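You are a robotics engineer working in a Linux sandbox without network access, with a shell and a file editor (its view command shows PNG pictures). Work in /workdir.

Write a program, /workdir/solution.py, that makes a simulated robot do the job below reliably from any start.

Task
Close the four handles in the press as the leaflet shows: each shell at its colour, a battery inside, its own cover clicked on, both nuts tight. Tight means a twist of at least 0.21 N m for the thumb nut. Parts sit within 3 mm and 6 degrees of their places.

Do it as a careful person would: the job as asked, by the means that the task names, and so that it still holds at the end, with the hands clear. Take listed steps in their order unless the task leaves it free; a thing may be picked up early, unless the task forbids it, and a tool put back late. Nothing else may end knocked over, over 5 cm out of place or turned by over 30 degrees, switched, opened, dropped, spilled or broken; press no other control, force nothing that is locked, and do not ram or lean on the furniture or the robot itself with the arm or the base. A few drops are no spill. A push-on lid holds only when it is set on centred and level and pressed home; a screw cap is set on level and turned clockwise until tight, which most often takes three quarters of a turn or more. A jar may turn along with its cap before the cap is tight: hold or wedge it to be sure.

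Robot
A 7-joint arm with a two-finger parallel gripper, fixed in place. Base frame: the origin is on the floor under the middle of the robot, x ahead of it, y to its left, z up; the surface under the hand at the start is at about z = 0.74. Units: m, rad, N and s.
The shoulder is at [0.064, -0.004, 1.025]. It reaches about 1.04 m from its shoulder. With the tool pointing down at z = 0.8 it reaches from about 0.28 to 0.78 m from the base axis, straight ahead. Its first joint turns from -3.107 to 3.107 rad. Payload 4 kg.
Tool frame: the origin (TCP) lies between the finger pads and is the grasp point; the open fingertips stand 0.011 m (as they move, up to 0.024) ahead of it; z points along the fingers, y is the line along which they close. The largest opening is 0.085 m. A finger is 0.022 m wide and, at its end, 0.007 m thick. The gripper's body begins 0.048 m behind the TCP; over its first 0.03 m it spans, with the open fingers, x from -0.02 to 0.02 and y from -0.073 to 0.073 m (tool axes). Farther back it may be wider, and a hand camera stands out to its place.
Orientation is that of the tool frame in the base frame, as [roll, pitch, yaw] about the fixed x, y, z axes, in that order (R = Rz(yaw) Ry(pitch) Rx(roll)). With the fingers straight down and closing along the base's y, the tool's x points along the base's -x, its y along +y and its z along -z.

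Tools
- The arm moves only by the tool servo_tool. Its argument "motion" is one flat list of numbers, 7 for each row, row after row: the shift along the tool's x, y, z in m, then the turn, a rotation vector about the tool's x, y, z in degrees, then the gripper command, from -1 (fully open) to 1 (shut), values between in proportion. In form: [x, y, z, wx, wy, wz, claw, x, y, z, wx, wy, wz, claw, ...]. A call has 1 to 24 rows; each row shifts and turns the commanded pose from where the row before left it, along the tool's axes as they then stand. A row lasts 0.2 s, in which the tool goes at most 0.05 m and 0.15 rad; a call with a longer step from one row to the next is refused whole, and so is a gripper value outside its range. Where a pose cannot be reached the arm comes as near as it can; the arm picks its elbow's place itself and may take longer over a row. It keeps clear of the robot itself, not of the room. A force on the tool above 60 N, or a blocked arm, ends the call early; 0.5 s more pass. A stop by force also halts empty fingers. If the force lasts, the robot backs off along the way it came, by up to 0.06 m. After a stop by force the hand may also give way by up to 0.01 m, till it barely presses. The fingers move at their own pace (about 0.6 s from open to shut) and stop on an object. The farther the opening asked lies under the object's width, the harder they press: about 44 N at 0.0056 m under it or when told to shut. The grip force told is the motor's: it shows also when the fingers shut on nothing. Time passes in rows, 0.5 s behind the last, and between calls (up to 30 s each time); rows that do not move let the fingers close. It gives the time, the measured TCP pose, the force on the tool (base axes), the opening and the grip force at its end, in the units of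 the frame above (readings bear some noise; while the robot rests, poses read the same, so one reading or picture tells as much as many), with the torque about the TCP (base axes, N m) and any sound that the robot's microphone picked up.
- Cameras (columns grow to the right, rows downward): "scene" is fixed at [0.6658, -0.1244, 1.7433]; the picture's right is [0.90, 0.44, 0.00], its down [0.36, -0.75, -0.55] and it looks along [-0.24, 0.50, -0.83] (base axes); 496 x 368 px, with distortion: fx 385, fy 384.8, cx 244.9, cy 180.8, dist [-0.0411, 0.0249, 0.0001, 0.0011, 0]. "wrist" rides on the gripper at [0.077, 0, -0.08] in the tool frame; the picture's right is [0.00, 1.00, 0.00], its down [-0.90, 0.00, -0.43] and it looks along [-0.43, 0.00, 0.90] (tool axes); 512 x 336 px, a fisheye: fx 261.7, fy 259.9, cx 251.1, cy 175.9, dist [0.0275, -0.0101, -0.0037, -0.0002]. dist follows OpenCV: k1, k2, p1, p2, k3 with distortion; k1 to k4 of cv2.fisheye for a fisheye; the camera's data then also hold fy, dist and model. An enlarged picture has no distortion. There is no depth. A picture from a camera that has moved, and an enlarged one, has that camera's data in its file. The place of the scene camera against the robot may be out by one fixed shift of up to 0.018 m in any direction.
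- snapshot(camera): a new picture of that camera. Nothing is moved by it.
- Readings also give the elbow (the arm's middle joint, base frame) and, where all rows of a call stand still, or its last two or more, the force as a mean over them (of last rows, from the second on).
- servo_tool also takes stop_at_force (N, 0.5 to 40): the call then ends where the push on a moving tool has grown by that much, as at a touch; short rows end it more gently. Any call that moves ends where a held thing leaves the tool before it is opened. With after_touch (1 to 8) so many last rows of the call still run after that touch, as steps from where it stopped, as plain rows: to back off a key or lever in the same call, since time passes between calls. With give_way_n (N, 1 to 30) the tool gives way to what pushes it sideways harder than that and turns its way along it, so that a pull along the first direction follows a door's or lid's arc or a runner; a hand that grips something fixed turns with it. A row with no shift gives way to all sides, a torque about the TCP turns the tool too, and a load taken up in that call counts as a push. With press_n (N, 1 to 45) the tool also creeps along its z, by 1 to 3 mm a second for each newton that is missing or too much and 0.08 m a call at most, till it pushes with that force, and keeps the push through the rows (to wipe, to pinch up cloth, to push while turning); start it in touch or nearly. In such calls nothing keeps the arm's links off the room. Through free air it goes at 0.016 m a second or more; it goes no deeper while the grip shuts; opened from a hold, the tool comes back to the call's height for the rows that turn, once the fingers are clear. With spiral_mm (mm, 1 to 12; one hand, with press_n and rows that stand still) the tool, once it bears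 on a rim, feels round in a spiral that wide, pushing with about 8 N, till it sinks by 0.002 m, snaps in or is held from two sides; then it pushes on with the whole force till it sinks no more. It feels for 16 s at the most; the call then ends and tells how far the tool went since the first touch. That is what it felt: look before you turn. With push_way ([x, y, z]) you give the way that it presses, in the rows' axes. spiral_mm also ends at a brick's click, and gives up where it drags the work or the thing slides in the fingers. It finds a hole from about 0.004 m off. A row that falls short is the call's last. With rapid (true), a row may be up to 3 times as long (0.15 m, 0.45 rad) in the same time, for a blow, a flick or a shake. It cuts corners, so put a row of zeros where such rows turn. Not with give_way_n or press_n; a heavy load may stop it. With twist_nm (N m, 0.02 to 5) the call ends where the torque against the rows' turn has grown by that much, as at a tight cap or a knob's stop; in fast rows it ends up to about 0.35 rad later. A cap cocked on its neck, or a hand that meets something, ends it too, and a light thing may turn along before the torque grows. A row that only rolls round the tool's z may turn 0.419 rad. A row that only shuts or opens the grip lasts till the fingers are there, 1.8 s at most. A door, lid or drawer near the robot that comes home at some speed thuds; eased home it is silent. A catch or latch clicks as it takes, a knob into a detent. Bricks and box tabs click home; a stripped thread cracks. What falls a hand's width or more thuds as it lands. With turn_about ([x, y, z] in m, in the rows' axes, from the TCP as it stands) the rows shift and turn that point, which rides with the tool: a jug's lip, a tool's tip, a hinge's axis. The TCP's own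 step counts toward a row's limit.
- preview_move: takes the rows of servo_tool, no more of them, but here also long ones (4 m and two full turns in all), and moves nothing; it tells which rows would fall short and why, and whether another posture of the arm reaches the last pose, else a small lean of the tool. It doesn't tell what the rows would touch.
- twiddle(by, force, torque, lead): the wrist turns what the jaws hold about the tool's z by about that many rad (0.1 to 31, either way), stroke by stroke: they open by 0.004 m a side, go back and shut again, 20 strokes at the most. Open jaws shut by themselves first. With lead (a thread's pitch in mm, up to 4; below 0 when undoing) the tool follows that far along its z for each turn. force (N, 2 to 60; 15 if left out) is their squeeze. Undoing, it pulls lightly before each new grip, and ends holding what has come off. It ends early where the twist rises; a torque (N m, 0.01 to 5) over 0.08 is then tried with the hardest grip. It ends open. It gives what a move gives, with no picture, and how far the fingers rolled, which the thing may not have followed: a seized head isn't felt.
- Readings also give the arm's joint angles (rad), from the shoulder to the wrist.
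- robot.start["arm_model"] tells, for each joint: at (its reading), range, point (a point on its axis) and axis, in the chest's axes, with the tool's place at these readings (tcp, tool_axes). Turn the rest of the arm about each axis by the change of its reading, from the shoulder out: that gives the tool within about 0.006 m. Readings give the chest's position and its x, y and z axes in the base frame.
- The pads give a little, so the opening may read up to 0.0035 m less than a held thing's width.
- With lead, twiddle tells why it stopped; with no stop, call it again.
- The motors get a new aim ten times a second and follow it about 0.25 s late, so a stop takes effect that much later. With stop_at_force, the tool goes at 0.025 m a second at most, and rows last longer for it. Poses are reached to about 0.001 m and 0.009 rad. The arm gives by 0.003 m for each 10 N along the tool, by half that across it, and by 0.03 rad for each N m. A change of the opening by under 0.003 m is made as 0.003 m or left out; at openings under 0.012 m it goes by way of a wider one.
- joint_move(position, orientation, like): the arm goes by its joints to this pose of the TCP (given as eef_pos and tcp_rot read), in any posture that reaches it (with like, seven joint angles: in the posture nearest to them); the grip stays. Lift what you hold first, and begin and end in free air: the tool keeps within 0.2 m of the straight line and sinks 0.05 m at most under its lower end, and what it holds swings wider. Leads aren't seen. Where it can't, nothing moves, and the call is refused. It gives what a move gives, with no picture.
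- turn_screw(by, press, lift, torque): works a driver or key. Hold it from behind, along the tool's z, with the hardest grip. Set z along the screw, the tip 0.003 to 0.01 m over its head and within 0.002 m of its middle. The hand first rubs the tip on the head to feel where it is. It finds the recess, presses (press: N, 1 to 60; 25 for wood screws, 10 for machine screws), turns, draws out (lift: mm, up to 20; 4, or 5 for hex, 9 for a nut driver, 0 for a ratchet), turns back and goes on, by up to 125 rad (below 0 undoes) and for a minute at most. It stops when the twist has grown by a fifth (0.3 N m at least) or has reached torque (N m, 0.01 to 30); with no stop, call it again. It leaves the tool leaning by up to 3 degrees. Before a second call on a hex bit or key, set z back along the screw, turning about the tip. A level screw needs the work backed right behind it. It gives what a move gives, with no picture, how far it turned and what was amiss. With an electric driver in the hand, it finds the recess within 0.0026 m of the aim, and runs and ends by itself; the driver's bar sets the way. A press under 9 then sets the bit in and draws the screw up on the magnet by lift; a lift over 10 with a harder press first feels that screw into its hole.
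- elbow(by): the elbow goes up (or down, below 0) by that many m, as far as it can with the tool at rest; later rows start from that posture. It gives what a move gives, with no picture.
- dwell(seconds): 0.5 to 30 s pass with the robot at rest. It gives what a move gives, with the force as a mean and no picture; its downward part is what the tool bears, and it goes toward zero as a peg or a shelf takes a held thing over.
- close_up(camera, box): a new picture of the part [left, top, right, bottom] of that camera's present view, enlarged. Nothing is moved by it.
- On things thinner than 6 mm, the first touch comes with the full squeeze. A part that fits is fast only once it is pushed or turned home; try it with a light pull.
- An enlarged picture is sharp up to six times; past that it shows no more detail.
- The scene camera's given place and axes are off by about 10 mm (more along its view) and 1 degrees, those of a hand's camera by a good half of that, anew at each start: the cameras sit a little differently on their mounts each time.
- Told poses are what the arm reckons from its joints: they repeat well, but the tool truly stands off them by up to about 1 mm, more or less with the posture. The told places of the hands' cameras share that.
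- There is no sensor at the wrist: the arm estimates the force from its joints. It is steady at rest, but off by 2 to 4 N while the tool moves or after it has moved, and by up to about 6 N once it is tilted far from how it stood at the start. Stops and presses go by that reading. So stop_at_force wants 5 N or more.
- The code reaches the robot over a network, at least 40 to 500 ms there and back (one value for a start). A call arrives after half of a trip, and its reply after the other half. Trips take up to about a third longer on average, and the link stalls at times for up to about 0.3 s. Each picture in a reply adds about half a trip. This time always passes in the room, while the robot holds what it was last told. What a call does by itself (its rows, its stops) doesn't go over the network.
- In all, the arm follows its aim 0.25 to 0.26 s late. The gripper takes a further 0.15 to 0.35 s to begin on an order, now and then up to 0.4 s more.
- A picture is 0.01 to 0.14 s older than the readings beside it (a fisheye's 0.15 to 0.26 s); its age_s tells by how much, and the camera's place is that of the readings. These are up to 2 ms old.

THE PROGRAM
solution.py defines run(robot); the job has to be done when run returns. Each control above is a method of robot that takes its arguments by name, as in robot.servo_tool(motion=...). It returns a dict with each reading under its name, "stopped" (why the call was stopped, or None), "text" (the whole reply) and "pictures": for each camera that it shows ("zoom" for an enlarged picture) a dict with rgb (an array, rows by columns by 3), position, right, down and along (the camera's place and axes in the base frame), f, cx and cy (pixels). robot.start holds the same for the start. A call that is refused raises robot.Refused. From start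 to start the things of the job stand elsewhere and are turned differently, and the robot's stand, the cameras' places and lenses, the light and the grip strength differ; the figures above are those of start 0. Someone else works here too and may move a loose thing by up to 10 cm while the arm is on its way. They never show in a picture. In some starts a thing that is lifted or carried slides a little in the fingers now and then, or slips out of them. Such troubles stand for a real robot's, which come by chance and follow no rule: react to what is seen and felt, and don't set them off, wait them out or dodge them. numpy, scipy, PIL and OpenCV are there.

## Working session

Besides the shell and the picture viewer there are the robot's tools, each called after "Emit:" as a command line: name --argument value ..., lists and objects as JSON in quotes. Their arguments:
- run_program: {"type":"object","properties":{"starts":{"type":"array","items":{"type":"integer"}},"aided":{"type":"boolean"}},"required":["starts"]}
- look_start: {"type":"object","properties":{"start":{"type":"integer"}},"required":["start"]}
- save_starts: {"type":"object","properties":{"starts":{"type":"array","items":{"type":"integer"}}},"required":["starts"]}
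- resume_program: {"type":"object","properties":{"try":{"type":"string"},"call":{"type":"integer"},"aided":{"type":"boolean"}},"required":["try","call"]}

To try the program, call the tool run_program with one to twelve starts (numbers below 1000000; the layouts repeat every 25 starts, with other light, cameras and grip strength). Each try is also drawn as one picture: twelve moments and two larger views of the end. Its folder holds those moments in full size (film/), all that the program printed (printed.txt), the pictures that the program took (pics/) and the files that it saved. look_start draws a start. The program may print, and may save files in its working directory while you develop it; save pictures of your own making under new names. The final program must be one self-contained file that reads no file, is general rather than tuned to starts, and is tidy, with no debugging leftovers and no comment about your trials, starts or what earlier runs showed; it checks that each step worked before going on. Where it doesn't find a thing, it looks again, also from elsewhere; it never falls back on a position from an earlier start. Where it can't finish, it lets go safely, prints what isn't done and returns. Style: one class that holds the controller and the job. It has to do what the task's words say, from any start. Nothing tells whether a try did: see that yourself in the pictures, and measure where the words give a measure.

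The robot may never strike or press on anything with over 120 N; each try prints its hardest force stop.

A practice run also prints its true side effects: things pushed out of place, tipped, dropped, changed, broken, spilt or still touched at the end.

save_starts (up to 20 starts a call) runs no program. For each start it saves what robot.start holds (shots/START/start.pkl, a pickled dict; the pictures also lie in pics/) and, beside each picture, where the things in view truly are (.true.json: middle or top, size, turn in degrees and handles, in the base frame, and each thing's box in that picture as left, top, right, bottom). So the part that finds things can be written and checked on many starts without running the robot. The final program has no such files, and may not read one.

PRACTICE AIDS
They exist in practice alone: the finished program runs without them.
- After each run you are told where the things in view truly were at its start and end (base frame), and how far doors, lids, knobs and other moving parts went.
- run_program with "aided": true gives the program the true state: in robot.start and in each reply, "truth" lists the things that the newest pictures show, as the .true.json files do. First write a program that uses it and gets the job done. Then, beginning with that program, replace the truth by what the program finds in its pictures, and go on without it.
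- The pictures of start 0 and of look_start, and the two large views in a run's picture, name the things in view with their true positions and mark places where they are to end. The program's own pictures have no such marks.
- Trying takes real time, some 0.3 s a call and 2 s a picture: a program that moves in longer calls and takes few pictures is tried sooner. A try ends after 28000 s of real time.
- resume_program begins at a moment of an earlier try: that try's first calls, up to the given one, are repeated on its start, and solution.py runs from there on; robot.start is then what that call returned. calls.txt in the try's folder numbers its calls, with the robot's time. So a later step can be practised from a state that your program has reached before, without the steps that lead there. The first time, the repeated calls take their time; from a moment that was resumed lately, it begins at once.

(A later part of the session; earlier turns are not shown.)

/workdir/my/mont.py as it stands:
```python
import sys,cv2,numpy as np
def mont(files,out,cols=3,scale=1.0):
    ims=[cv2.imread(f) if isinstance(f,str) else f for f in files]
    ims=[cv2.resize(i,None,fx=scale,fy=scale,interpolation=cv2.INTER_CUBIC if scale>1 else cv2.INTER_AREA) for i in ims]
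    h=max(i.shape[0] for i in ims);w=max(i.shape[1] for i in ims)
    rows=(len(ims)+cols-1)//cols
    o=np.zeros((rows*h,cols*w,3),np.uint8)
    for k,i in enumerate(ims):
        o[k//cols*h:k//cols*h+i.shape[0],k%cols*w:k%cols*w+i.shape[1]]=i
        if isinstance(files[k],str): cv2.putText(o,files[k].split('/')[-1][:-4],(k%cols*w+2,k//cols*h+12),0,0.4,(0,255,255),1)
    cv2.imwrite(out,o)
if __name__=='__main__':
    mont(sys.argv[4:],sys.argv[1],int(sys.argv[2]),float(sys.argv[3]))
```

View /workdir/my/m.png

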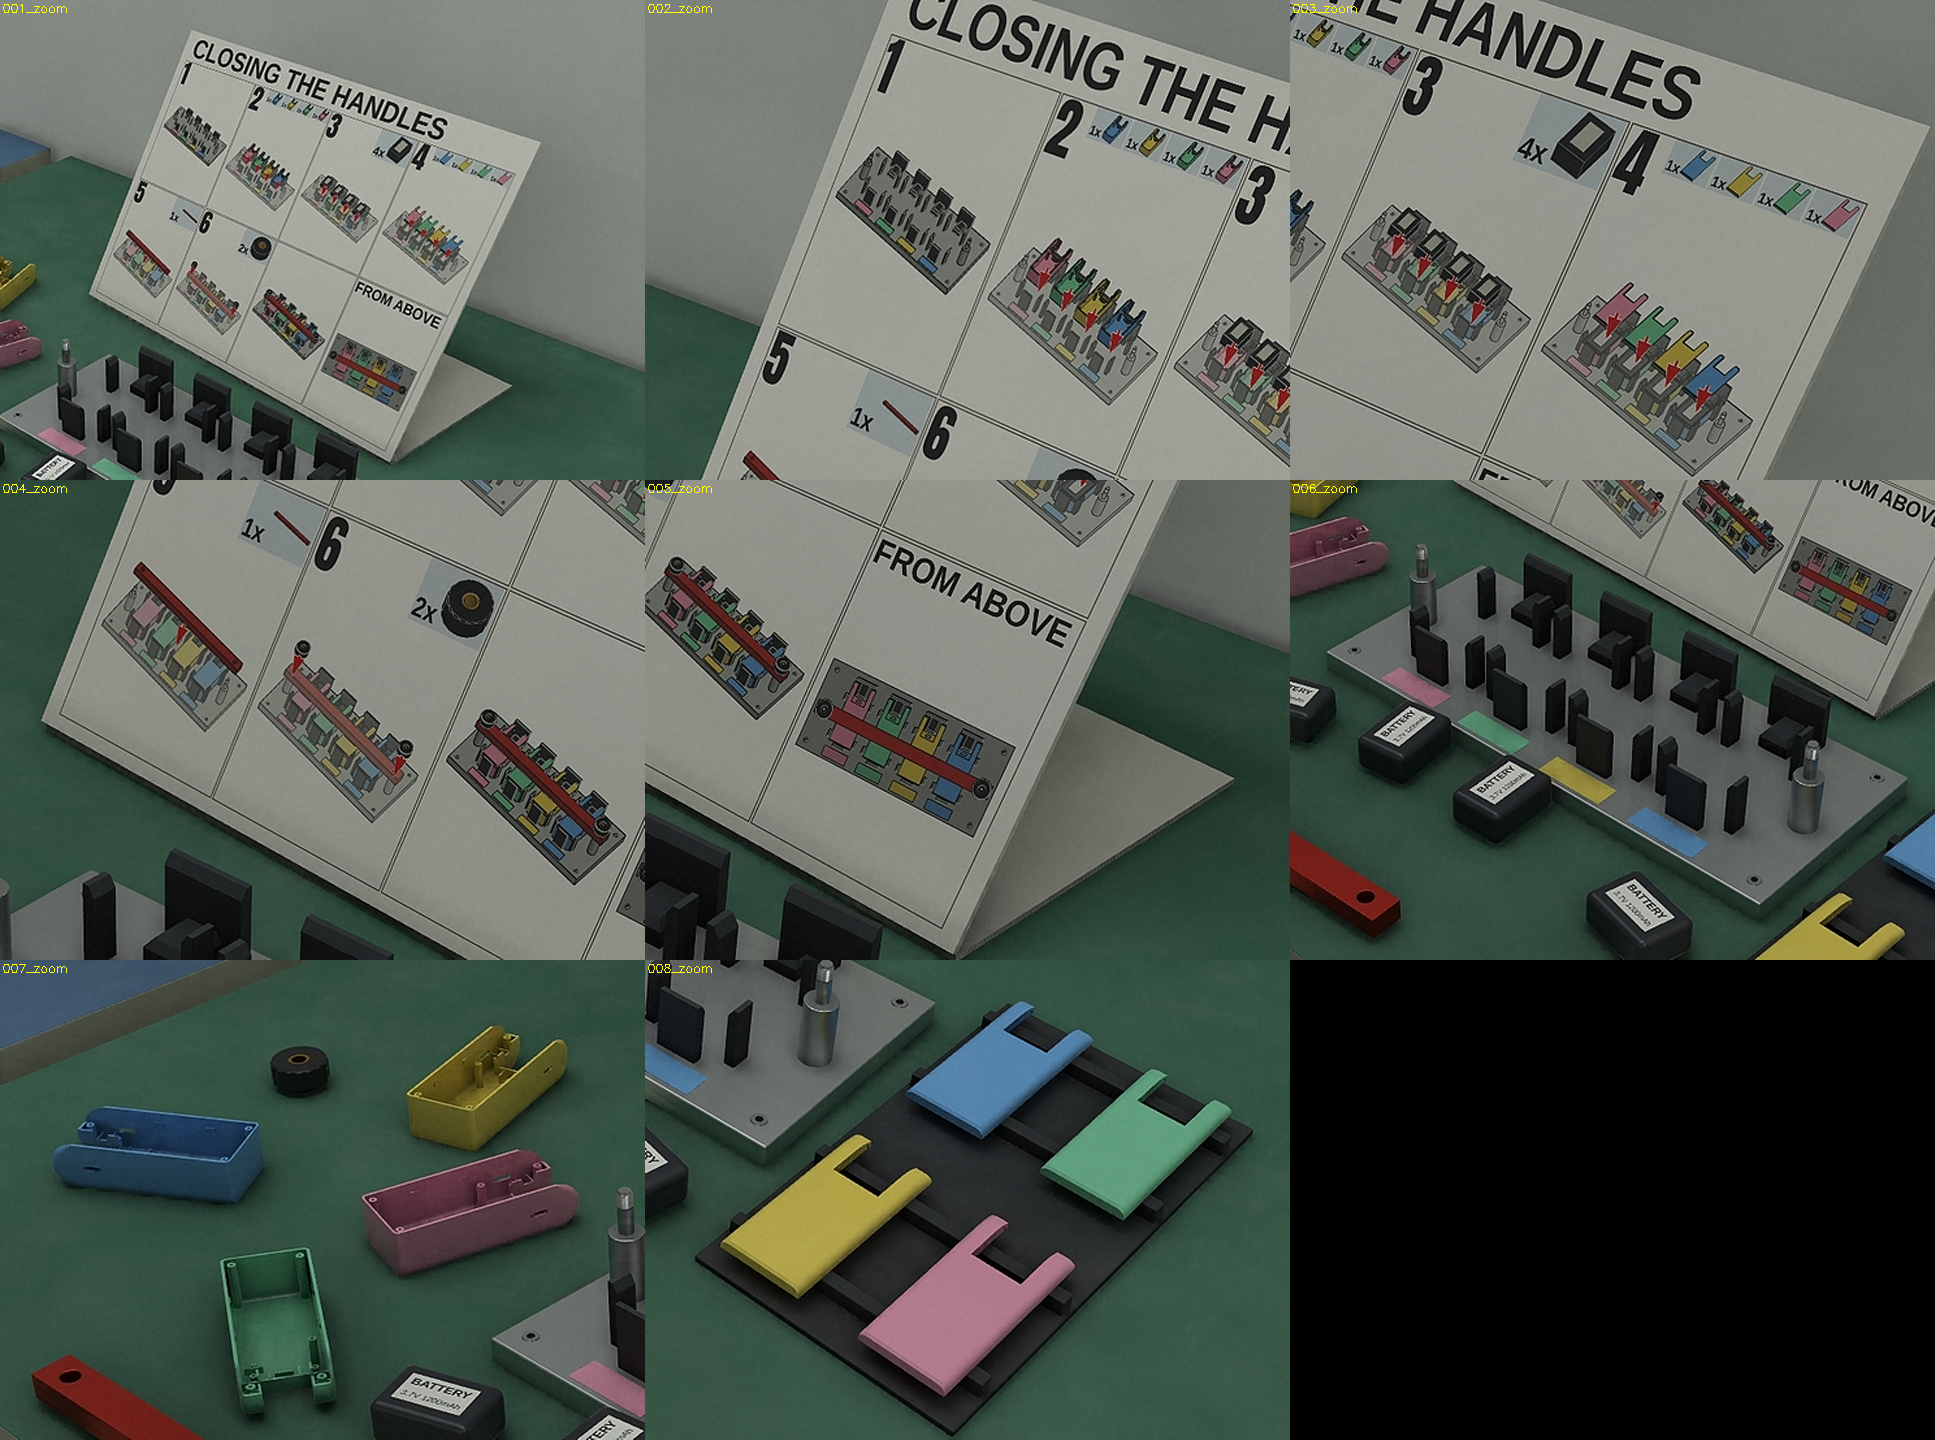

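View /workdir/runs/003_start1/film.png

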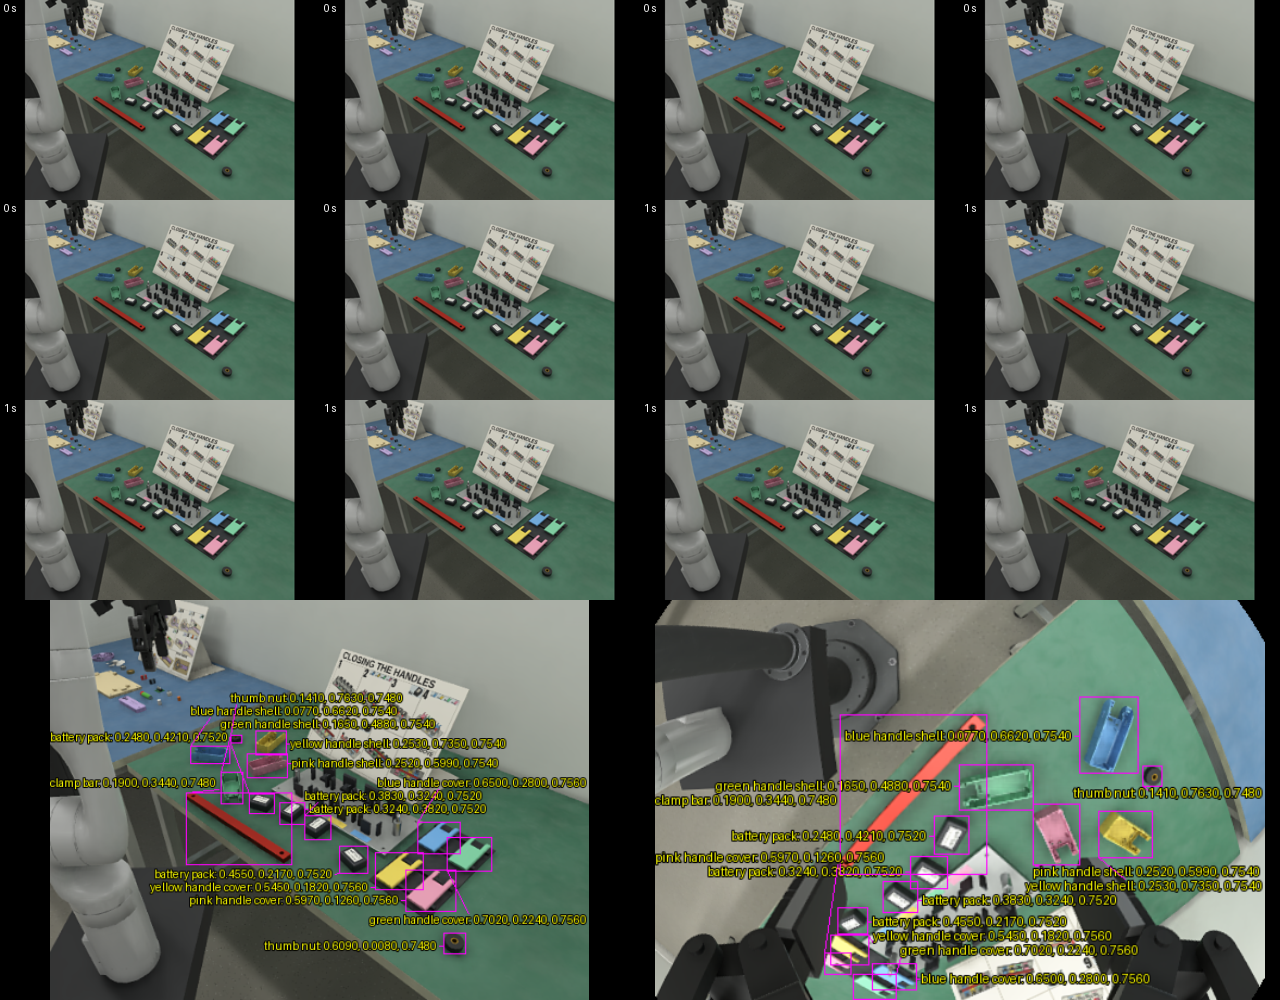

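```bash
cd /workdir; ls runs/003_start1/film; python3 -c "
import pickle
for i in range(12):
    s=pickle.load(open(f'shots/{i}/start.pkl','rb'))
    w=s['pictures']['wrist']; c=s['pictures']['scene']
    print(i,s['eef_pos'],s['tcp_rot'],s['joint angles'],s['chest position'],s['arm_model']['point'][1], w['f'],w['cx'],w['cy'],c['position'],c['f'])
"
```

```text
00_0s.png
01_0s.png
02_0s.png
03_0s.png
04_0s.png
05_0s.png
06_1s.png
07_1s.png
08_1s.png
09_1s.png
10_1s.png
11_1s.png
0 [0.3548, 0.3145, 1.0581] [-3.141, 0.0, 3.141] [0.803, 0.297, -0.016, 1.466, 0.005, 1.381, 2.323] [0.0001, -0.0001, 1.0247] [0.0639, -0.0037, 0.0] 261.7 251.1 175.9 [ 0.6658 -0.1244  1.7433] 385.0
1 [0.0664, 0.4256, 1.1137] [-3.138, 0.002, -3.14] [1.593, 0.269, 0.056, 1.325, -0.014, 1.552, 1.604] [-0.0002, 0.0, 1.0249] [0.0654, 0.0001, 0.0] 261.7 251.1 175.9 [ 0.3733 -0.4307  1.3893] 398.4
2 [0.4646, -0.0157, 1.1074] [3.141, 0.002, -3.141] [0.885, 0.611, 1.695, 1.443, -0.616, 1.745, -2.429] [-0.0, -0.0001, 1.0246] [0.0642, -0.0034, 0.0] 261.7 251.1 175.9 [ 0.0744 -0.4131  1.6787] 353.9
3 [0.4552, -0.0625, 1.1052] [3.141, 0.0, -3.14] [0.155, 0.209, 0.408, 1.443, -0.084, 1.506, -2.892] [-0.0002, -0.0001, 1.0249] [0.0608, -0.0053, 0.0] 261.7 251.1 175.9 [-0.2838  0.3335  1.6164] 407.9
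4 [0.3121, 0.338, 1.103] [3.142, 0.0, 3.141] [1.018, 0.257, 0.124, 1.377, -0.031, 1.51, 2.244] [-0.0001, 0.0, 1.0248] [0.0646, -0.0028, 0.0] 261.7 251.1 175.9 [-0.3838  0.4792  1.5102] 386.6
5 [0.2655, 0.3754, 1.0261] [-3.141, 0.0, 3.141] [1.058, 0.307, -0.012, 1.555, 0.003, 1.279, 2.072] [-0.0, 0.0001, 1.0249] [0.0647, -0.0026, 0.0] 261.7 251.1 175.9 [ 0.4415 -0.3792  1.554 ] 425.8
6 [0.2849, 0.3609, 1.0099] [3.142, 0.0, -3.141] [0.993, 0.312, -0.024, 1.6, 0.009, 1.227, 2.124] [0.0, 0.0, 1.0244] [0.0645, -0.0029, 0.0] 261.7 251.1 175.9 [ 0.6273 -0.2852  1.6945] 350.9
7 [0.4336, 0.1528, 1.1152] [-3.141, 0.0, 3.142] [-0.086, 0.272, -0.644, 1.377, 0.162, 1.546, 2.597] [0.0, -0.0001, 1.0249] [0.0595, -0.0054, 0.0] 261.7 251.1 175.9 [-0.3418  0.488   1.6044] 375.6
8 [0.4589, 0.0359, 1.0189] [3.14, 0.002, 3.14] [2.288, -0.721, 1.539, 1.689, 0.721, 1.501, 2.32] [0.0001, 0.0001, 1.0248] [0.064, 0.0035, 0.0] 261.7 251.1 175.9 [-0.2659  0.3661  1.6437] 419.3
9 [0.2623, 0.3781, 1.0111] [3.141, 0.0, -3.14] [1.079, 0.319, 0.003, 1.588, -0.002, 1.234, 2.066] [-0.0, -0.0001, 1.0248] [0.0647, -0.0025, 0.0] 261.7 251.1 175.9 [-0.1907  0.7088  1.6584] 418.1
10 [0.4503, 0.0945, 1.0613] [3.141, 0.002, 3.141] [-0.532, 0.428, -1.143, 1.527, 0.391, 1.436, 2.513] [-0.0001, -0.0, 1.0246] [0.0573, -0.0046, 0.0] 261.7 251.1 175.9 [-0.3038  0.7447  1.3734] 378.6
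11 [0.1138, 0.4455, 1.01] [-3.142, 0.0, -3.14] [1.396, 0.367, -0.073, 1.522, 0.028, 1.253, 1.67] [0.0, 0.0, 1.0248] [0.0653, -0.0009, 0.0] 261.7 251.1 175.9 [ 0.6747 -0.3131  1.5359] 347.1
```

```bash
cd /workdir; cat > my/lib.py <<'EOF'
import json,cv2,numpy as np,pickle
from scipy.spatial.transform import Rotation as Rot
np.set_printoptions(precision=4,suppress=True,linewidth=160)
def load(path):
    d=json.load(open(path.replace('.png','.json')))
    d={k:(np.array(v) if isinstance(v,list) else v) for k,v in d.items()}
    d['rgb']=cv2.imread(path)[:,:,::-1].copy()
    return d
def camT(p):
    T=np.eye(4);T[:3,:3]=Rot.from_matrix(np.c_[p['right'],p['down'],p['along']]).as_matrix();T[:3,3]=p['position'];return T
def proj_cam(p,X):
    X=np.atleast_2d(X); f=p['f'];fy=p.get('fy',f)
    m=p.get('model')
    if m=='fisheye':
        r=np.hypot(X[:,0],X[:,1])+1e-12;th=np.arctan2(r,X[:,2]);k=p['dist'];t2=th*th
        s=th*(1+t2*(k[0]+t2*(k[1]+t2*(k[2]+t2*k[3]))))/r
        x,y=X[:,0]*s,X[:,1]*s
    else:
        x,y=X[:,0]/X[:,2],X[:,1]/X[:,2]
        if m:
            k1,k2,p1,p2,k3=p['dist'];r2=x*x+y*y;g=1+r2*(k1+r2*(k2+r2*k3))
            x,y=x*g+2*p1*x*y+p2*(r2+2*x*x),y*g+p1*(r2+2*y*y)+2*p2*x*y
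    return np.c_[f*x+p['cx'],fy*y+p['cy']]
def proj(p,X,T=None):
    T=camT(p) if T is None else T
    return proj_cam(p,(np.atleast_2d(X)-T[:3,3])@T[:3,:3])
def rays_cam(p,uv):
    uv=np.atleast_2d(uv).astype(float);f=p['f'];fy=p.get('fy',f);m=p.get('model')
    K=np.array([[f,0,p['cx']],[0,fy,p['cy']],[0,0,1]])
    if m=='fisheye': xy=cv2.fisheye.undistortPoints(uv[:,None],K,np.array(p['dist'],float))[:,0]
    elif m: xy=cv2.undistortPoints(uv[:,None],K,np.array(p['dist'],float))[:,0]
    else: xy=(uv-[p['cx'],p['cy']])/[f,fy]
    return np.c_[xy,np.ones(len(xy))]
def onplane(p,uv,z,T=None):
    T=camT(p) if T is None else T
    d=rays_cam(p,uv)@T[:3,:3].T
    return T[:3,3]+d*((z-T[2,3])/d[:,2])[:,None]
EOF
python3 -c "
import sys;sys.path.insert(0,'my')
from lib import *
p=load('shots/2/pics/000_wrist.png')
print(onplane(p,[[171,116],[377,119],[373,197],[172,193],[200,234],[393,222]],0.752))
"
cat > solution.py <<'EOF'
import numpy as np, pickle
from scipy.spatial.transform import Rotation as Rot
np.set_printoptions(precision=4,suppress=True,linewidth=160)
class C:
    def __init__(s,robot):
        s.r=robot; s.last=robot.start; s.claw=-1; s.log=[]
    def pose(s):
        return np.array(s.last['eef_pos']),Rot.from_euler('xyz',s.last['tcp_rot'])
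    def go(s,p,R,settle=2,**kw):
        p0,R0=s.pose(); p=np.array(p,float)
        rv=(R0.inv()*R).as_rotvec()
        n=int(max(np.ceil(np.linalg.norm(p-p0)/0.045),np.ceil(np.linalg.norm(rv)/0.14),1))
        rows=[];Rc=R0
        for i in range(n):
            rows.append([*Rc.inv().apply((p-p0)/n),*np.degrees(rv/n),s.claw]);Rc=Rc*Rot.from_rotvec(rv/n)
        rows+=[[0]*6+[s.claw]]*settle
        for i in range(0,len(rows),24):
            s.last=s.r.servo_tool(motion=[float(x) for r in rows[i:i+24] for x in r],**kw)
        p1,R1=s.pose()
        print('go',p,'err mm',(p1-p)*1e3,'deg',np.degrees((R1*R.inv()).as_rotvec()),s.last['stopped'],s.last['time'],s.last['contact_force'],list(s.last['pictures']))
    def shot(s,tag,boxes=()):
        r=s.r.snapshot(camera='wrist')
        e=dict(tag=tag,read={k:v for k,v in s.last.items() if k not in('pictures',)},pics=[r['pictures']['wrist']])
        for b in boxes:
            e['pics'].append(s.r.close_up(camera='wrist',box=list(b))['pictures']['zoom'])
        s.log.append(e)
def down(yaw,tilt=0,roll=0):
    return Rot.from_euler('z',yaw,degrees=True)*Rot.from_euler('y',tilt,degrees=True)*Rot.from_euler('x',roll,degrees=True)*Rot.from_matrix(np.diag([-1,1,-1.]))
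def aim(target,dist,yaw,tilt,roll=0):
    R=down(yaw,tilt,roll); cam=np.array(target)-R.apply([-0.43,0,0.903])*dist
    return cam-R.apply([0.077,0,-0.08]),R
def run(robot):
    c=C(robot)
    P=[0.565,0.01,0.76]
    Q=[(128,84,384,252)]
    T4=[(85,56,256,168),(256,56,427,168),(85,150,256,262),(256,150,427,262)]
    c.go(*aim(P,0.3,0,0)); print(c.last['text']); c.shot('p0',Q+T4)
    c.go(*aim(P,0.3,0,25)); c.shot('p1',Q+T4)
    c.go(*aim(P,0.3,50,0)); c.shot('p2',Q)
    c.go(*aim(P,0.3,-50,0)); c.shot('p3',Q)
    c.go(*aim(P,0.3,0,-20)); c.shot('p4',Q+T4)
    c.go(*aim(P,0.3,0,10,20)); c.shot('p5',Q)
    c.go(*aim(P,0.3,0,10,-20)); c.shot('p6',Q)
    for y in (-0.11,0.0,0.13):
        c.go(*aim([0.565,y,0.76],0.22,0,20)); c.shot('n%.2f'%y,Q+T4)
    pickle.dump(c.log,open('ex1.pkl','wb'))
EOF
```

```text
[[ 0.4805 -0.1538  0.752 ]
 [ 0.4818  0.213   0.752 ]
 [ 0.6457  0.2367  0.752 ]
 [ 0.6337 -0.1707  0.752 ]
 [ 0.7345 -0.1244  0.752 ]
 [ 0.7138  0.3063  0.752 ]]
```

Emit:
run_program --starts '[2]'

```text
start 2: the program ran to its end; ended at 28 s after 54 calls; force stops 0; side effects: none; picture: runs/004_start2/film.png
truly, at the start (base frame, m): pink handle shell middle [0.659, 0.219, 0.754], turned 84.0 degrees; battery pack middle [0.449, -0.097, 0.752], turned 90.0 degrees; green handle shell middle [0.458, 0.271, 0.754], turned -96.0 degrees; battery pack middle [0.447, 0.095, 0.752], turned 54.0 degrees; yellow handle shell middle [0.578, 0.391, 0.754], turned 109.0 degrees; battery pack middle [0.43, 0.016, 0.752], turned -75.0 degrees; blue handle shell middle [0.371, 0.41, 0.754], turned -171.0 degrees; battery pack middle [0.383, -0.401, 0.752], turned 147.0 degrees; clamp bar middle [0.357, 0.012, 0.748], turned 97.0 degrees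; pink handle cover middle [0.467, -0.306, 0.756], turned 2.0 degrees; green handle cover middle [0.611, -0.302, 0.756], turned 2.0 degrees; yellow handle cover middle [0.465, -0.23, 0.756], turned 2.0 degrees; blue handle cover middle [0.609, -0.226, 0.756], turned 2.0 degrees; thumb nut middle [0.499, 0.445, 0.748], turned 176.0 degrees; thumb nut middle [0.532, -0.425, 0.748], turned 78.0 degrees; cover rest middle [0.539, -0.266, 0.746], turned -88.0 degrees
truly, at the end (base frame, m): pink handle shell middle [0.659, 0.219, 0.754], turned 84.0 degrees; battery pack middle [0.449, -0.097, 0.752], turned 90.0 degrees; green handle shell middle [0.458, 0.271, 0.754], turned -96.0 degrees; battery pack middle [0.447, 0.095, 0.752], turned 54.0 degrees; yellow handle shell middle [0.578, 0.391, 0.754], turned 109.0 degrees; battery pack middle [0.43, 0.016, 0.752], turned -75.0 degrees; blue handle shell middle [0.371, 0.41, 0.754], turned -171.0 degrees; battery pack middle [0.383, -0.401, 0.752], turned 147.0 degrees; clamp bar middle [0.357, 0.012, 0.748], turned 97.0 degrees; pink handle cover middle [0.467, -0.306, 0.756], turned 2.0 degrees; green handle cover middle [0.611, -0.302, 0.756], turned 2.0 degrees; yellow handle cover middle [0.465, -0.23, 0.756], turned 2.0 degrees; blue handle cover middle [0.609, -0.226, 0.756], turned 2.0 degrees; thumb nut middle [0.499, 0.445, 0.748], turned 176.0 degrees; thumb nut middle [0.532, -0.425, 0.748], turned 78.0 degrees; leaflet middle [0.814, 0.088, 0.873], turned -86.0 degrees
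go [0.513  0.01   0.9509] err mm [-0.5 -0.7 -0.1] deg [0.034 0.    0.034] None 1.8 [0.3, -0.7, 1.4] []
time: 1.8
eef_pos: [0.5125, 0.0093, 0.9508]
tcp_rot: [3.141, 0.0, -3.141]
contact_force: [0.3, -0.7, 1.4]
mean force: [0.53, -0.42, 0.51]
moment: [0.03, 0.08, 0.04]
grip_width: 0.0852
grip_force: 0.0
joint angles: [0.817, 0.845, 1.503, 1.66, -0.848, 1.459, -2.367]
elbow: [0.2861, 0.2252, 1.2988]
joints allow a turn about the tool's z of: [0.873, -6.283]
chest position: [-0.0, -0.0001, 1.0246]
chest axes: [[1.0, 0.0, 0.0], [0.0, 1.0, 0.0], [0.0, 0.0, 1.0]]
go [0.5985 0.01   0.955 ] err mm [0.1502 0.     0.0097] deg [-0.0827 -0.019   0.0152] None 4.8 [-1.7, -0.8, 0.5] []
go [ 0.5316 -0.0298  0.9509] err mm [0.325  1.0343 0.3   ] deg [ 0.0293 -0.1435  0.1104] None 8.0 [0.3, -0.7, 0.9] []
go [0.5316 0.0498 0.9509] err mm [-0.675  -1.6343 -0.3   ] deg [0.0283 0.1437 0.6345] None 12.1 [-0.6, -0.3, 0.3] []
go [0.4508 0.01   0.9216] err mm [-0.6443  0.     -0.5023] deg [ 0.0856 -0.1109 -0.06  ] None 14.7 [-1.5, -0.1, 0.8] []
go [ 0.5449 -0.0553  0.9457] err mm [ 0.6597 -0.3084  0.2083] deg [-0.0832 -0.0878 -0.0767] None 17.4 [-0.9, -0.3, -0.1] []
go [0.5449 0.0753 0.9457] err mm [-0.3403  0.7084  0.2083] deg [-0.1989 -0.0881  0.1835] None 19.7 [-0.8, -0.5, 0.7] []
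go [ 0.589  -0.11    0.8775] err mm [-1.2455 -0.5    -0.9235] deg [ 0.1935  0.168  -0.1619] None 21.9 [-0.5, -0.3, 0.7] []
go [0.589  0.     0.8775] err mm [0.2545 0.3    0.0765] deg [0.0316 0.1109 0.3088] None 24.2 [0.0, -0.6, -0.2] []
go [0.589  0.13   0.8775] err mm [ 0.1545 -0.1    -0.0235] deg [-0.0863 -0.2901 -0.1749] None 26.9 [-0.8, -0.2, 1.0] []
```

```bash
cd /workdir; ls runs/004_start2 runs/004_start2/pics | grep -v json | tr '\n' ' '; cd runs/004_start2/pics; python3 ../../../my/mont.py ../../../my/m.png 4 1 $(ls *wrist.png)
```

```text
runs/004_start2: calls.txt ex1.pkl film film.png pics printed.txt solution.py  runs/004_start2/pics: 000_scene.png 000_wrist.png 002_wrist.png 003_zoom.png 004_zoom.png 005_zoom.png 006_zoom.png 007_zoom.png 009_wrist.png 010_zoom.png 012_zoom.png 013_zoom.png 014_zoom.png 015_zoom.png 017_wrist.png 018_zoom.png 021_wrist.png 022_zoom.png 024_wrist.png 025_zoom.png 026_zoom.png 027_zoom.png 028_zoom.png 029_zoom.png 032_wrist.png 033_zoom.png 035_wrist.png 036_zoom.png 038_wrist.png 039_zoom.png 040_zoom.png 041_zoom.png 042_zoom.png 044_zoom.png 046_wrist.png 047_zoom.png 048_zoom.png 049_zoom.png 050_zoom.png 051_zoom.png 053_wrist.png 054_zoom.png 055_zoom.png 056_zoom.png 057_zoom.png 059_zoom.png 
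```

View /workdir/my/m.png

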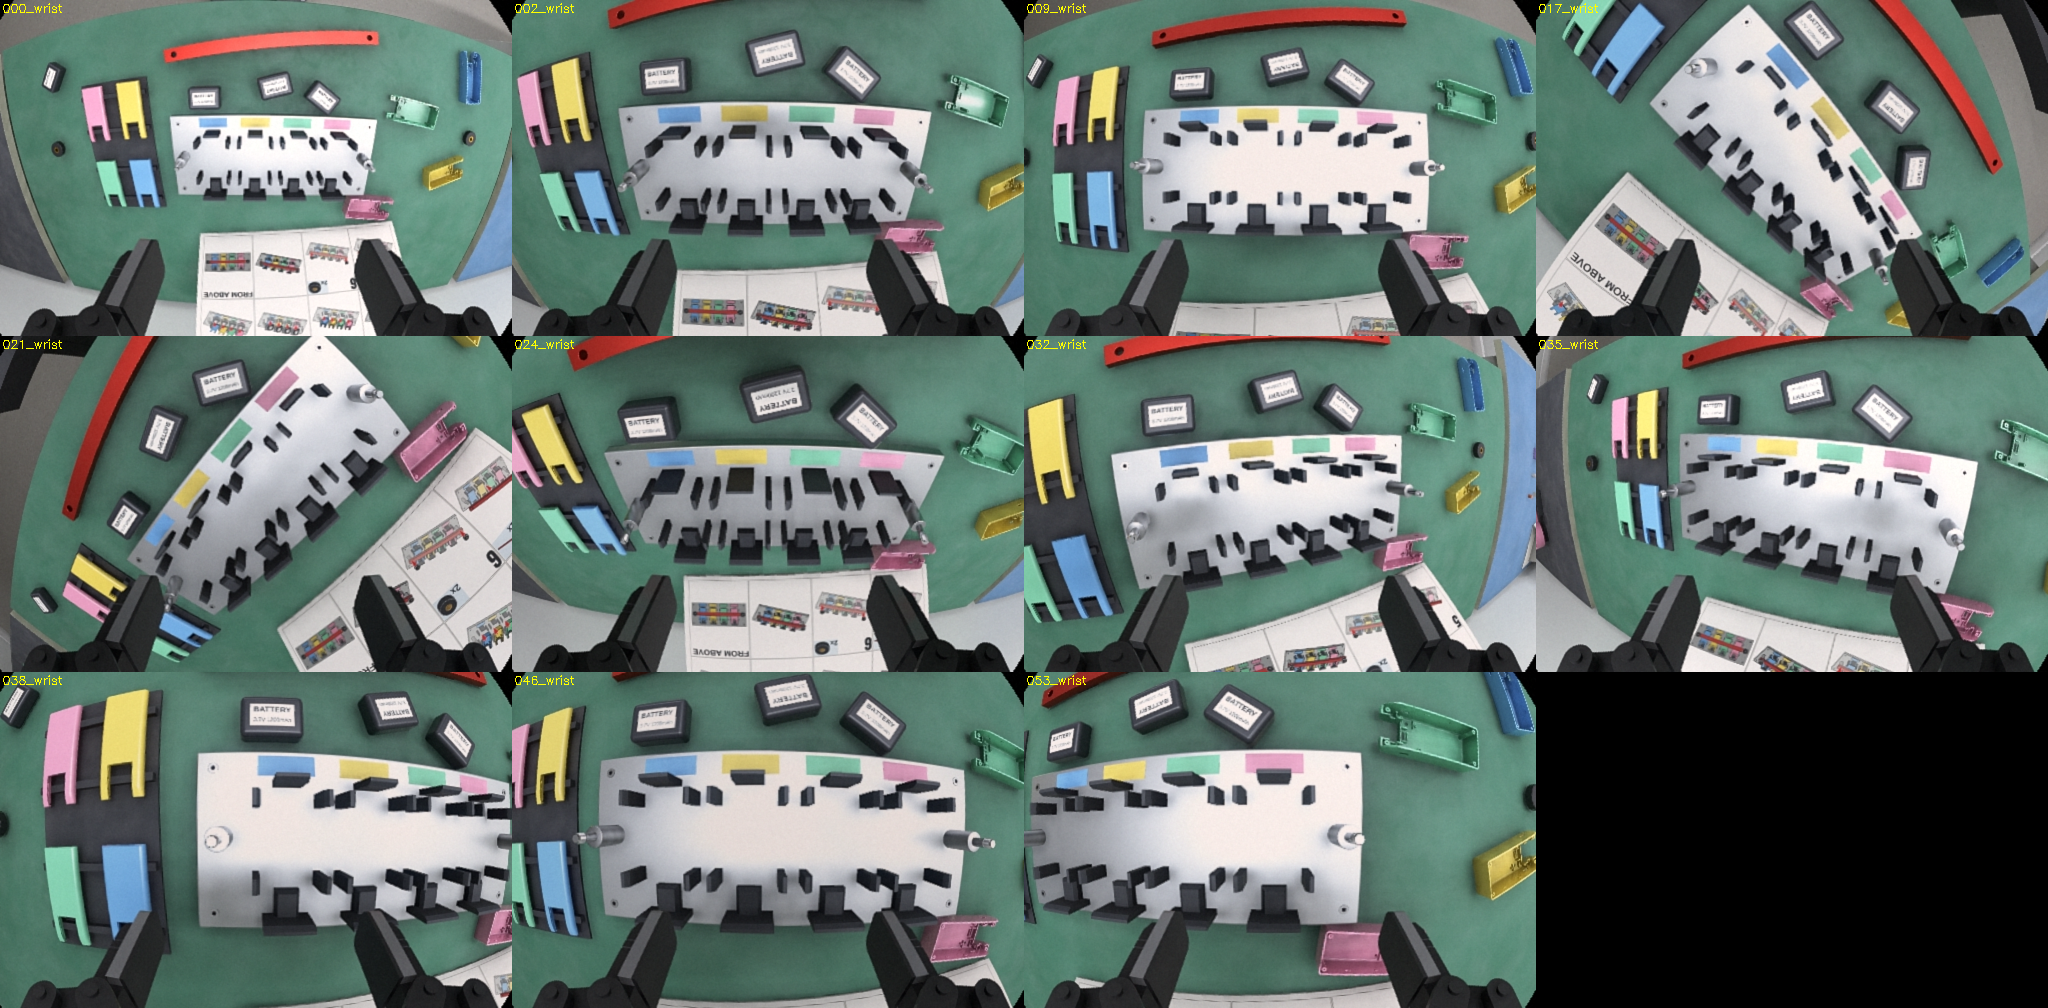

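```bash
cd /workdir/runs/004_start2/pics; python3 ../../../my/mont.py ../../../my/m.png 3 1.3 010_zoom.png 025_zoom.png 039_zoom.png 047_zoom.png 048_zoom.png 050_zoom.png 054_zoom.png 055_zoom.png 059_zoom.png; cat 010_zoom.json 009_wrist.json; python3 -c "
import cv2;print(cv2.imread('010_zoom.png').shape)"
```

```text
{"position": [0.5636, 0.0113, 1.0596], "right": [0.0012, 1.0, -0.0014], "down": [1.0, -0.0012, 0.0088], "along": [0.0088, -0.0014, -1.0], "f": 463.0, "cx": 244.2, "cy": 272.9, "age_s": 0.201}{"position": [0.5636, 0.0113, 1.0596], "right": [0.0012, 1.0, -0.0014], "down": [1.0, -0.0012, 0.0087], "along": [0.0087, -0.0014, -1.0], "f": 261.7, "cx": 251.1, "cy": 175.9, "fy": 259.9, "dist": [0.0275, -0.0101, -0.0037, -0.0002], "model": "fisheye", "age_s": 0.204}(512, 512, 3)
```

View /workdir/my/m.png

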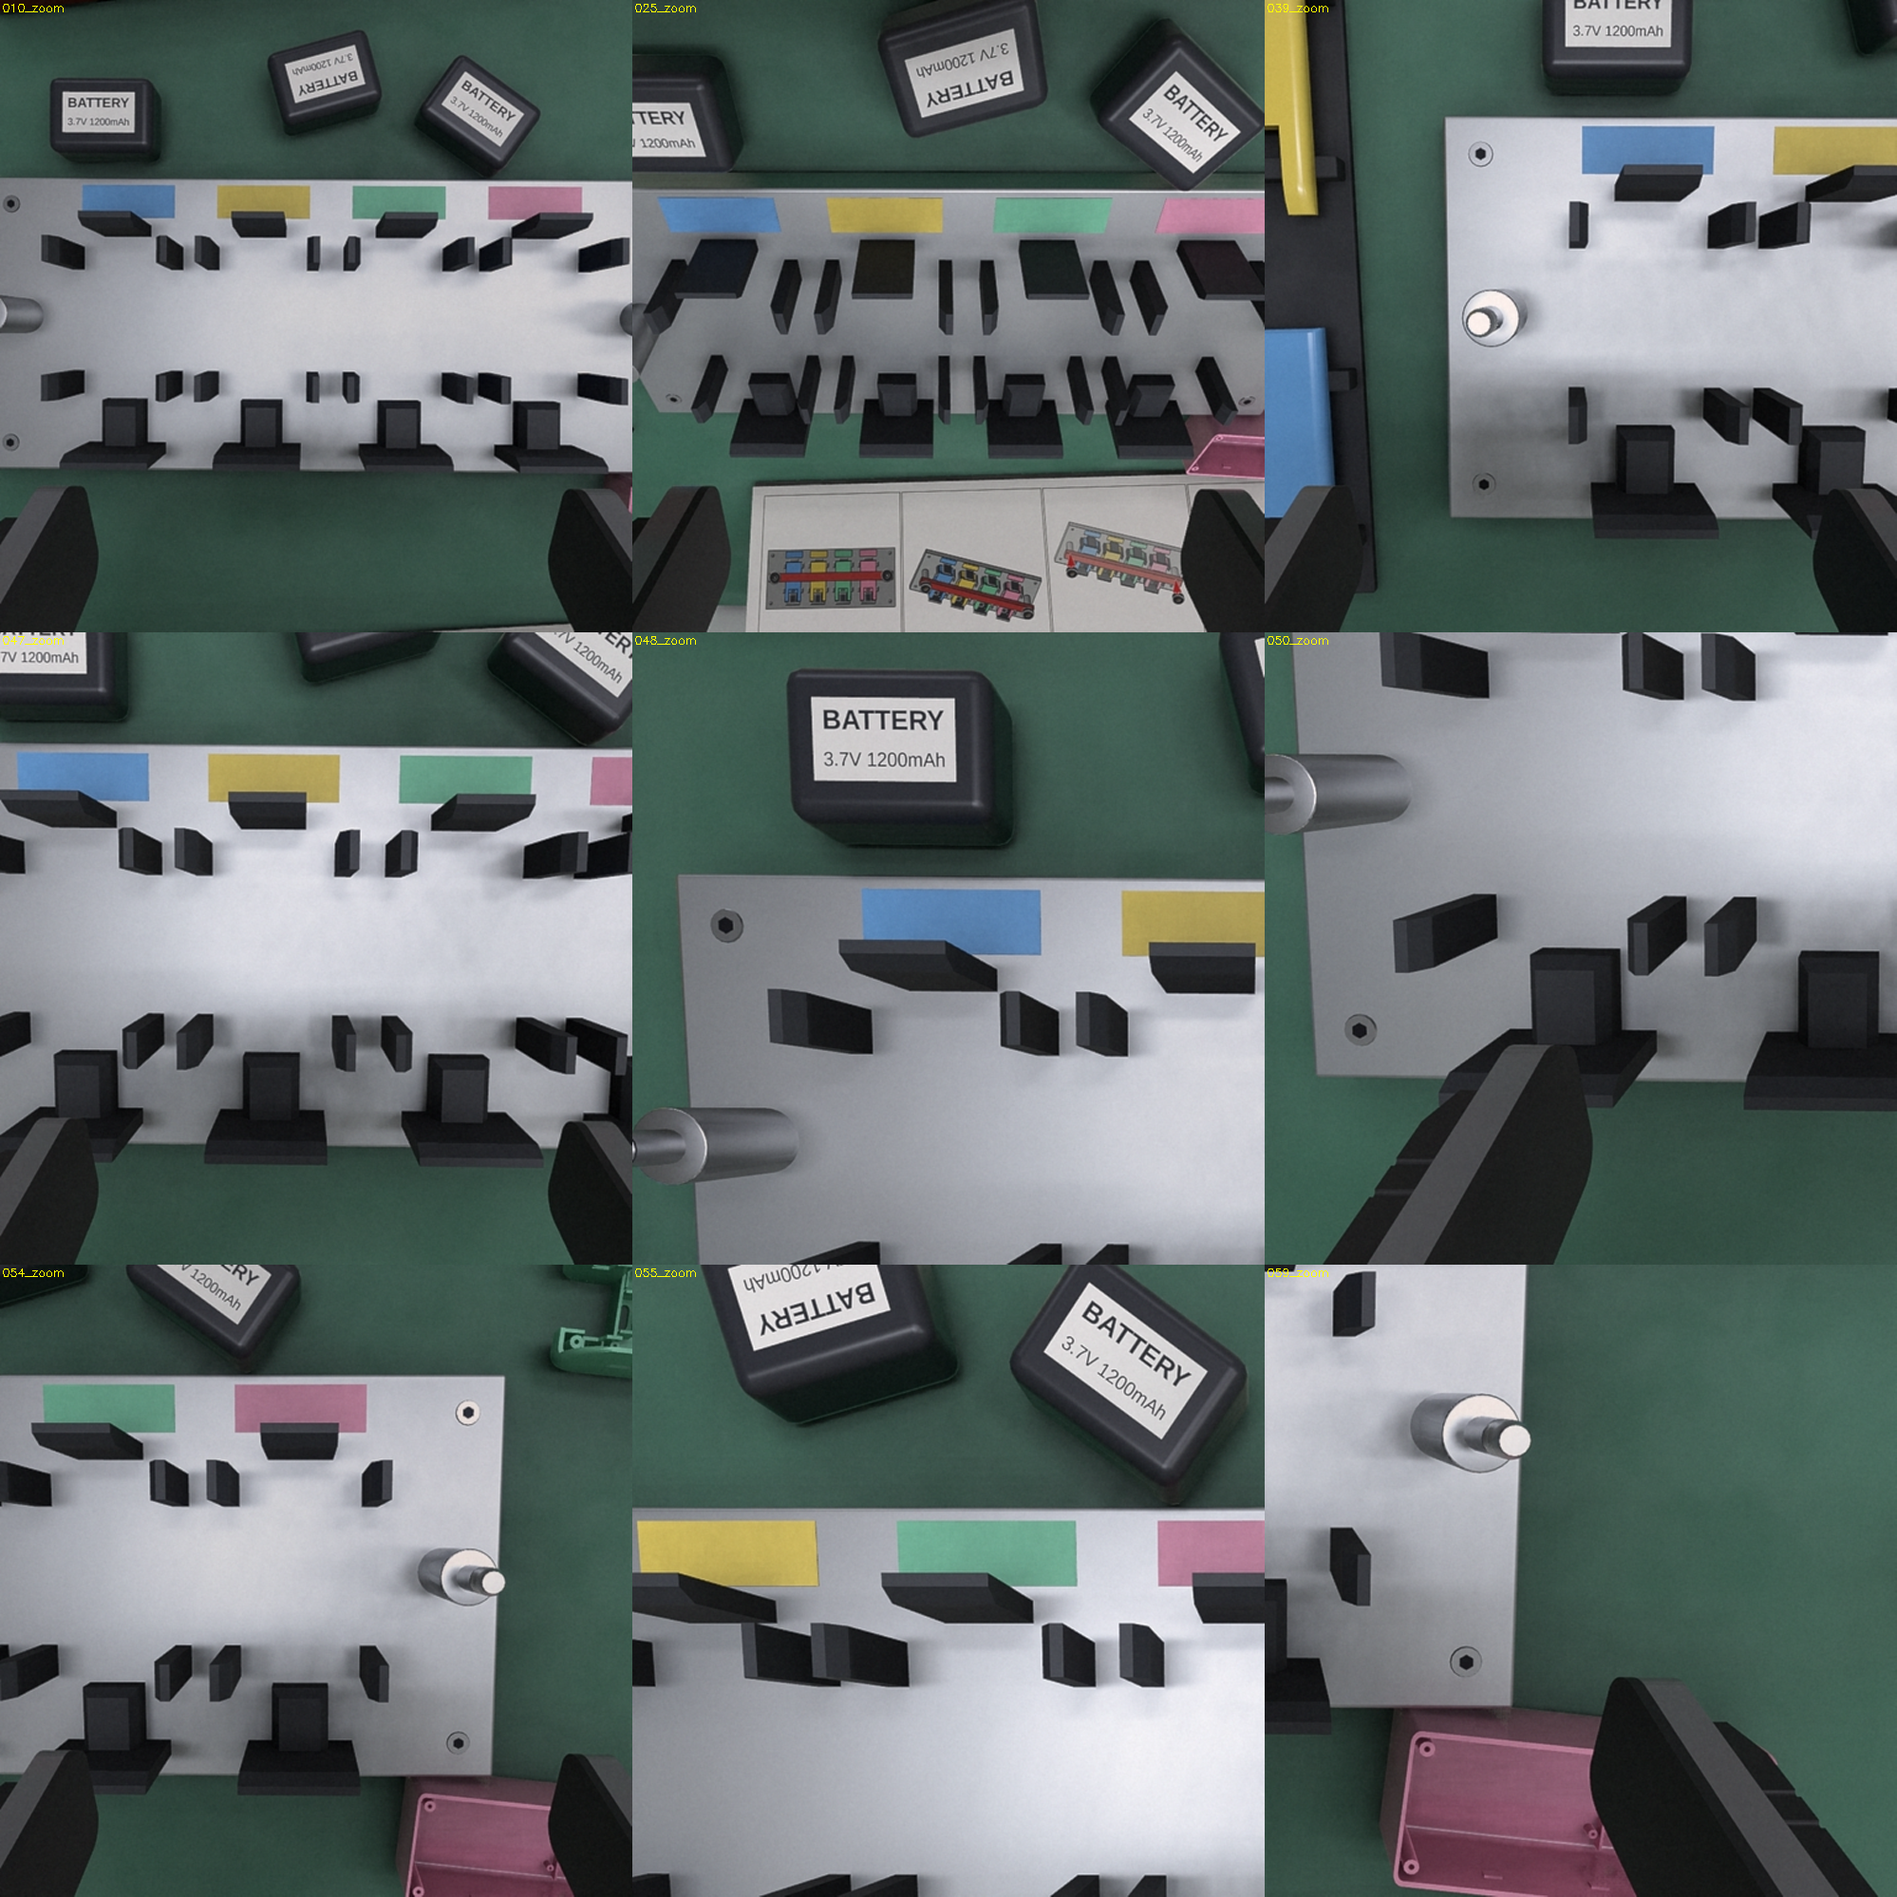

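```bash
cd /workdir; cp runs/004_start2/ex1.pkl my/; python3 - <<'EOF'
s=open('solution.py').read()
s=s[:s.index('def run(robot)')]
open('my/exlib.py','w').write(s)
s+='''
def run(robot):
    c=C(robot)
    Z2=[(171,96,331,256)]; Z3=[(201,126,301,226)]
    G=[0.458,0.271,0.755]
    for yaw,tilt,roll in ((0,25,0),(0,0,0),(0,-25,0),(84,25,0),(84,0,0),(84,-25,0),(40,-10,0)):
        c.go(*aim(G,0.21,yaw,tilt,roll)); c.shot('shell',Z2)
    G=[0.499,0.445,0.75]
    for yaw,tilt,roll in ((30,25,0),(30,-15,0)):
        c.go(*aim(G,0.2,yaw,tilt,roll)); c.shot('nut',[(221,146,281,206)])
    c.go(*aim([0.357,0.012,0.757],0.3,7,25)); c.shot('bar',[(90,126,190,226),(312,126,412,226)])
    c.go(*aim([0.357-0.02,0.012+0.16,0.757],0.2,7,0)); c.shot('barend',[(221,146,281,206)])
    c.go(*aim([0.449,-0.097,0.76],0.2,0,25)); c.shot('bat',Z3)
    c.go(*aim([0.449,-0.097,0.76],0.2,0,-20)); c.shot('bat',Z3)
    G=[0.465,-0.23,0.756]
    for yaw,tilt,roll in ((2,25,0),(2,0,0),(2,-30,0),(-88,25,0),(-88,-25,0)):
        c.go(*aim(G,0.21,yaw,tilt,roll)); c.shot('cover',Z2)
    pickle.dump(c.log,open('ex2.pkl','wb'))
'''
open('solution.py','w').write(s)
EOF
```

```text
(no output)
```

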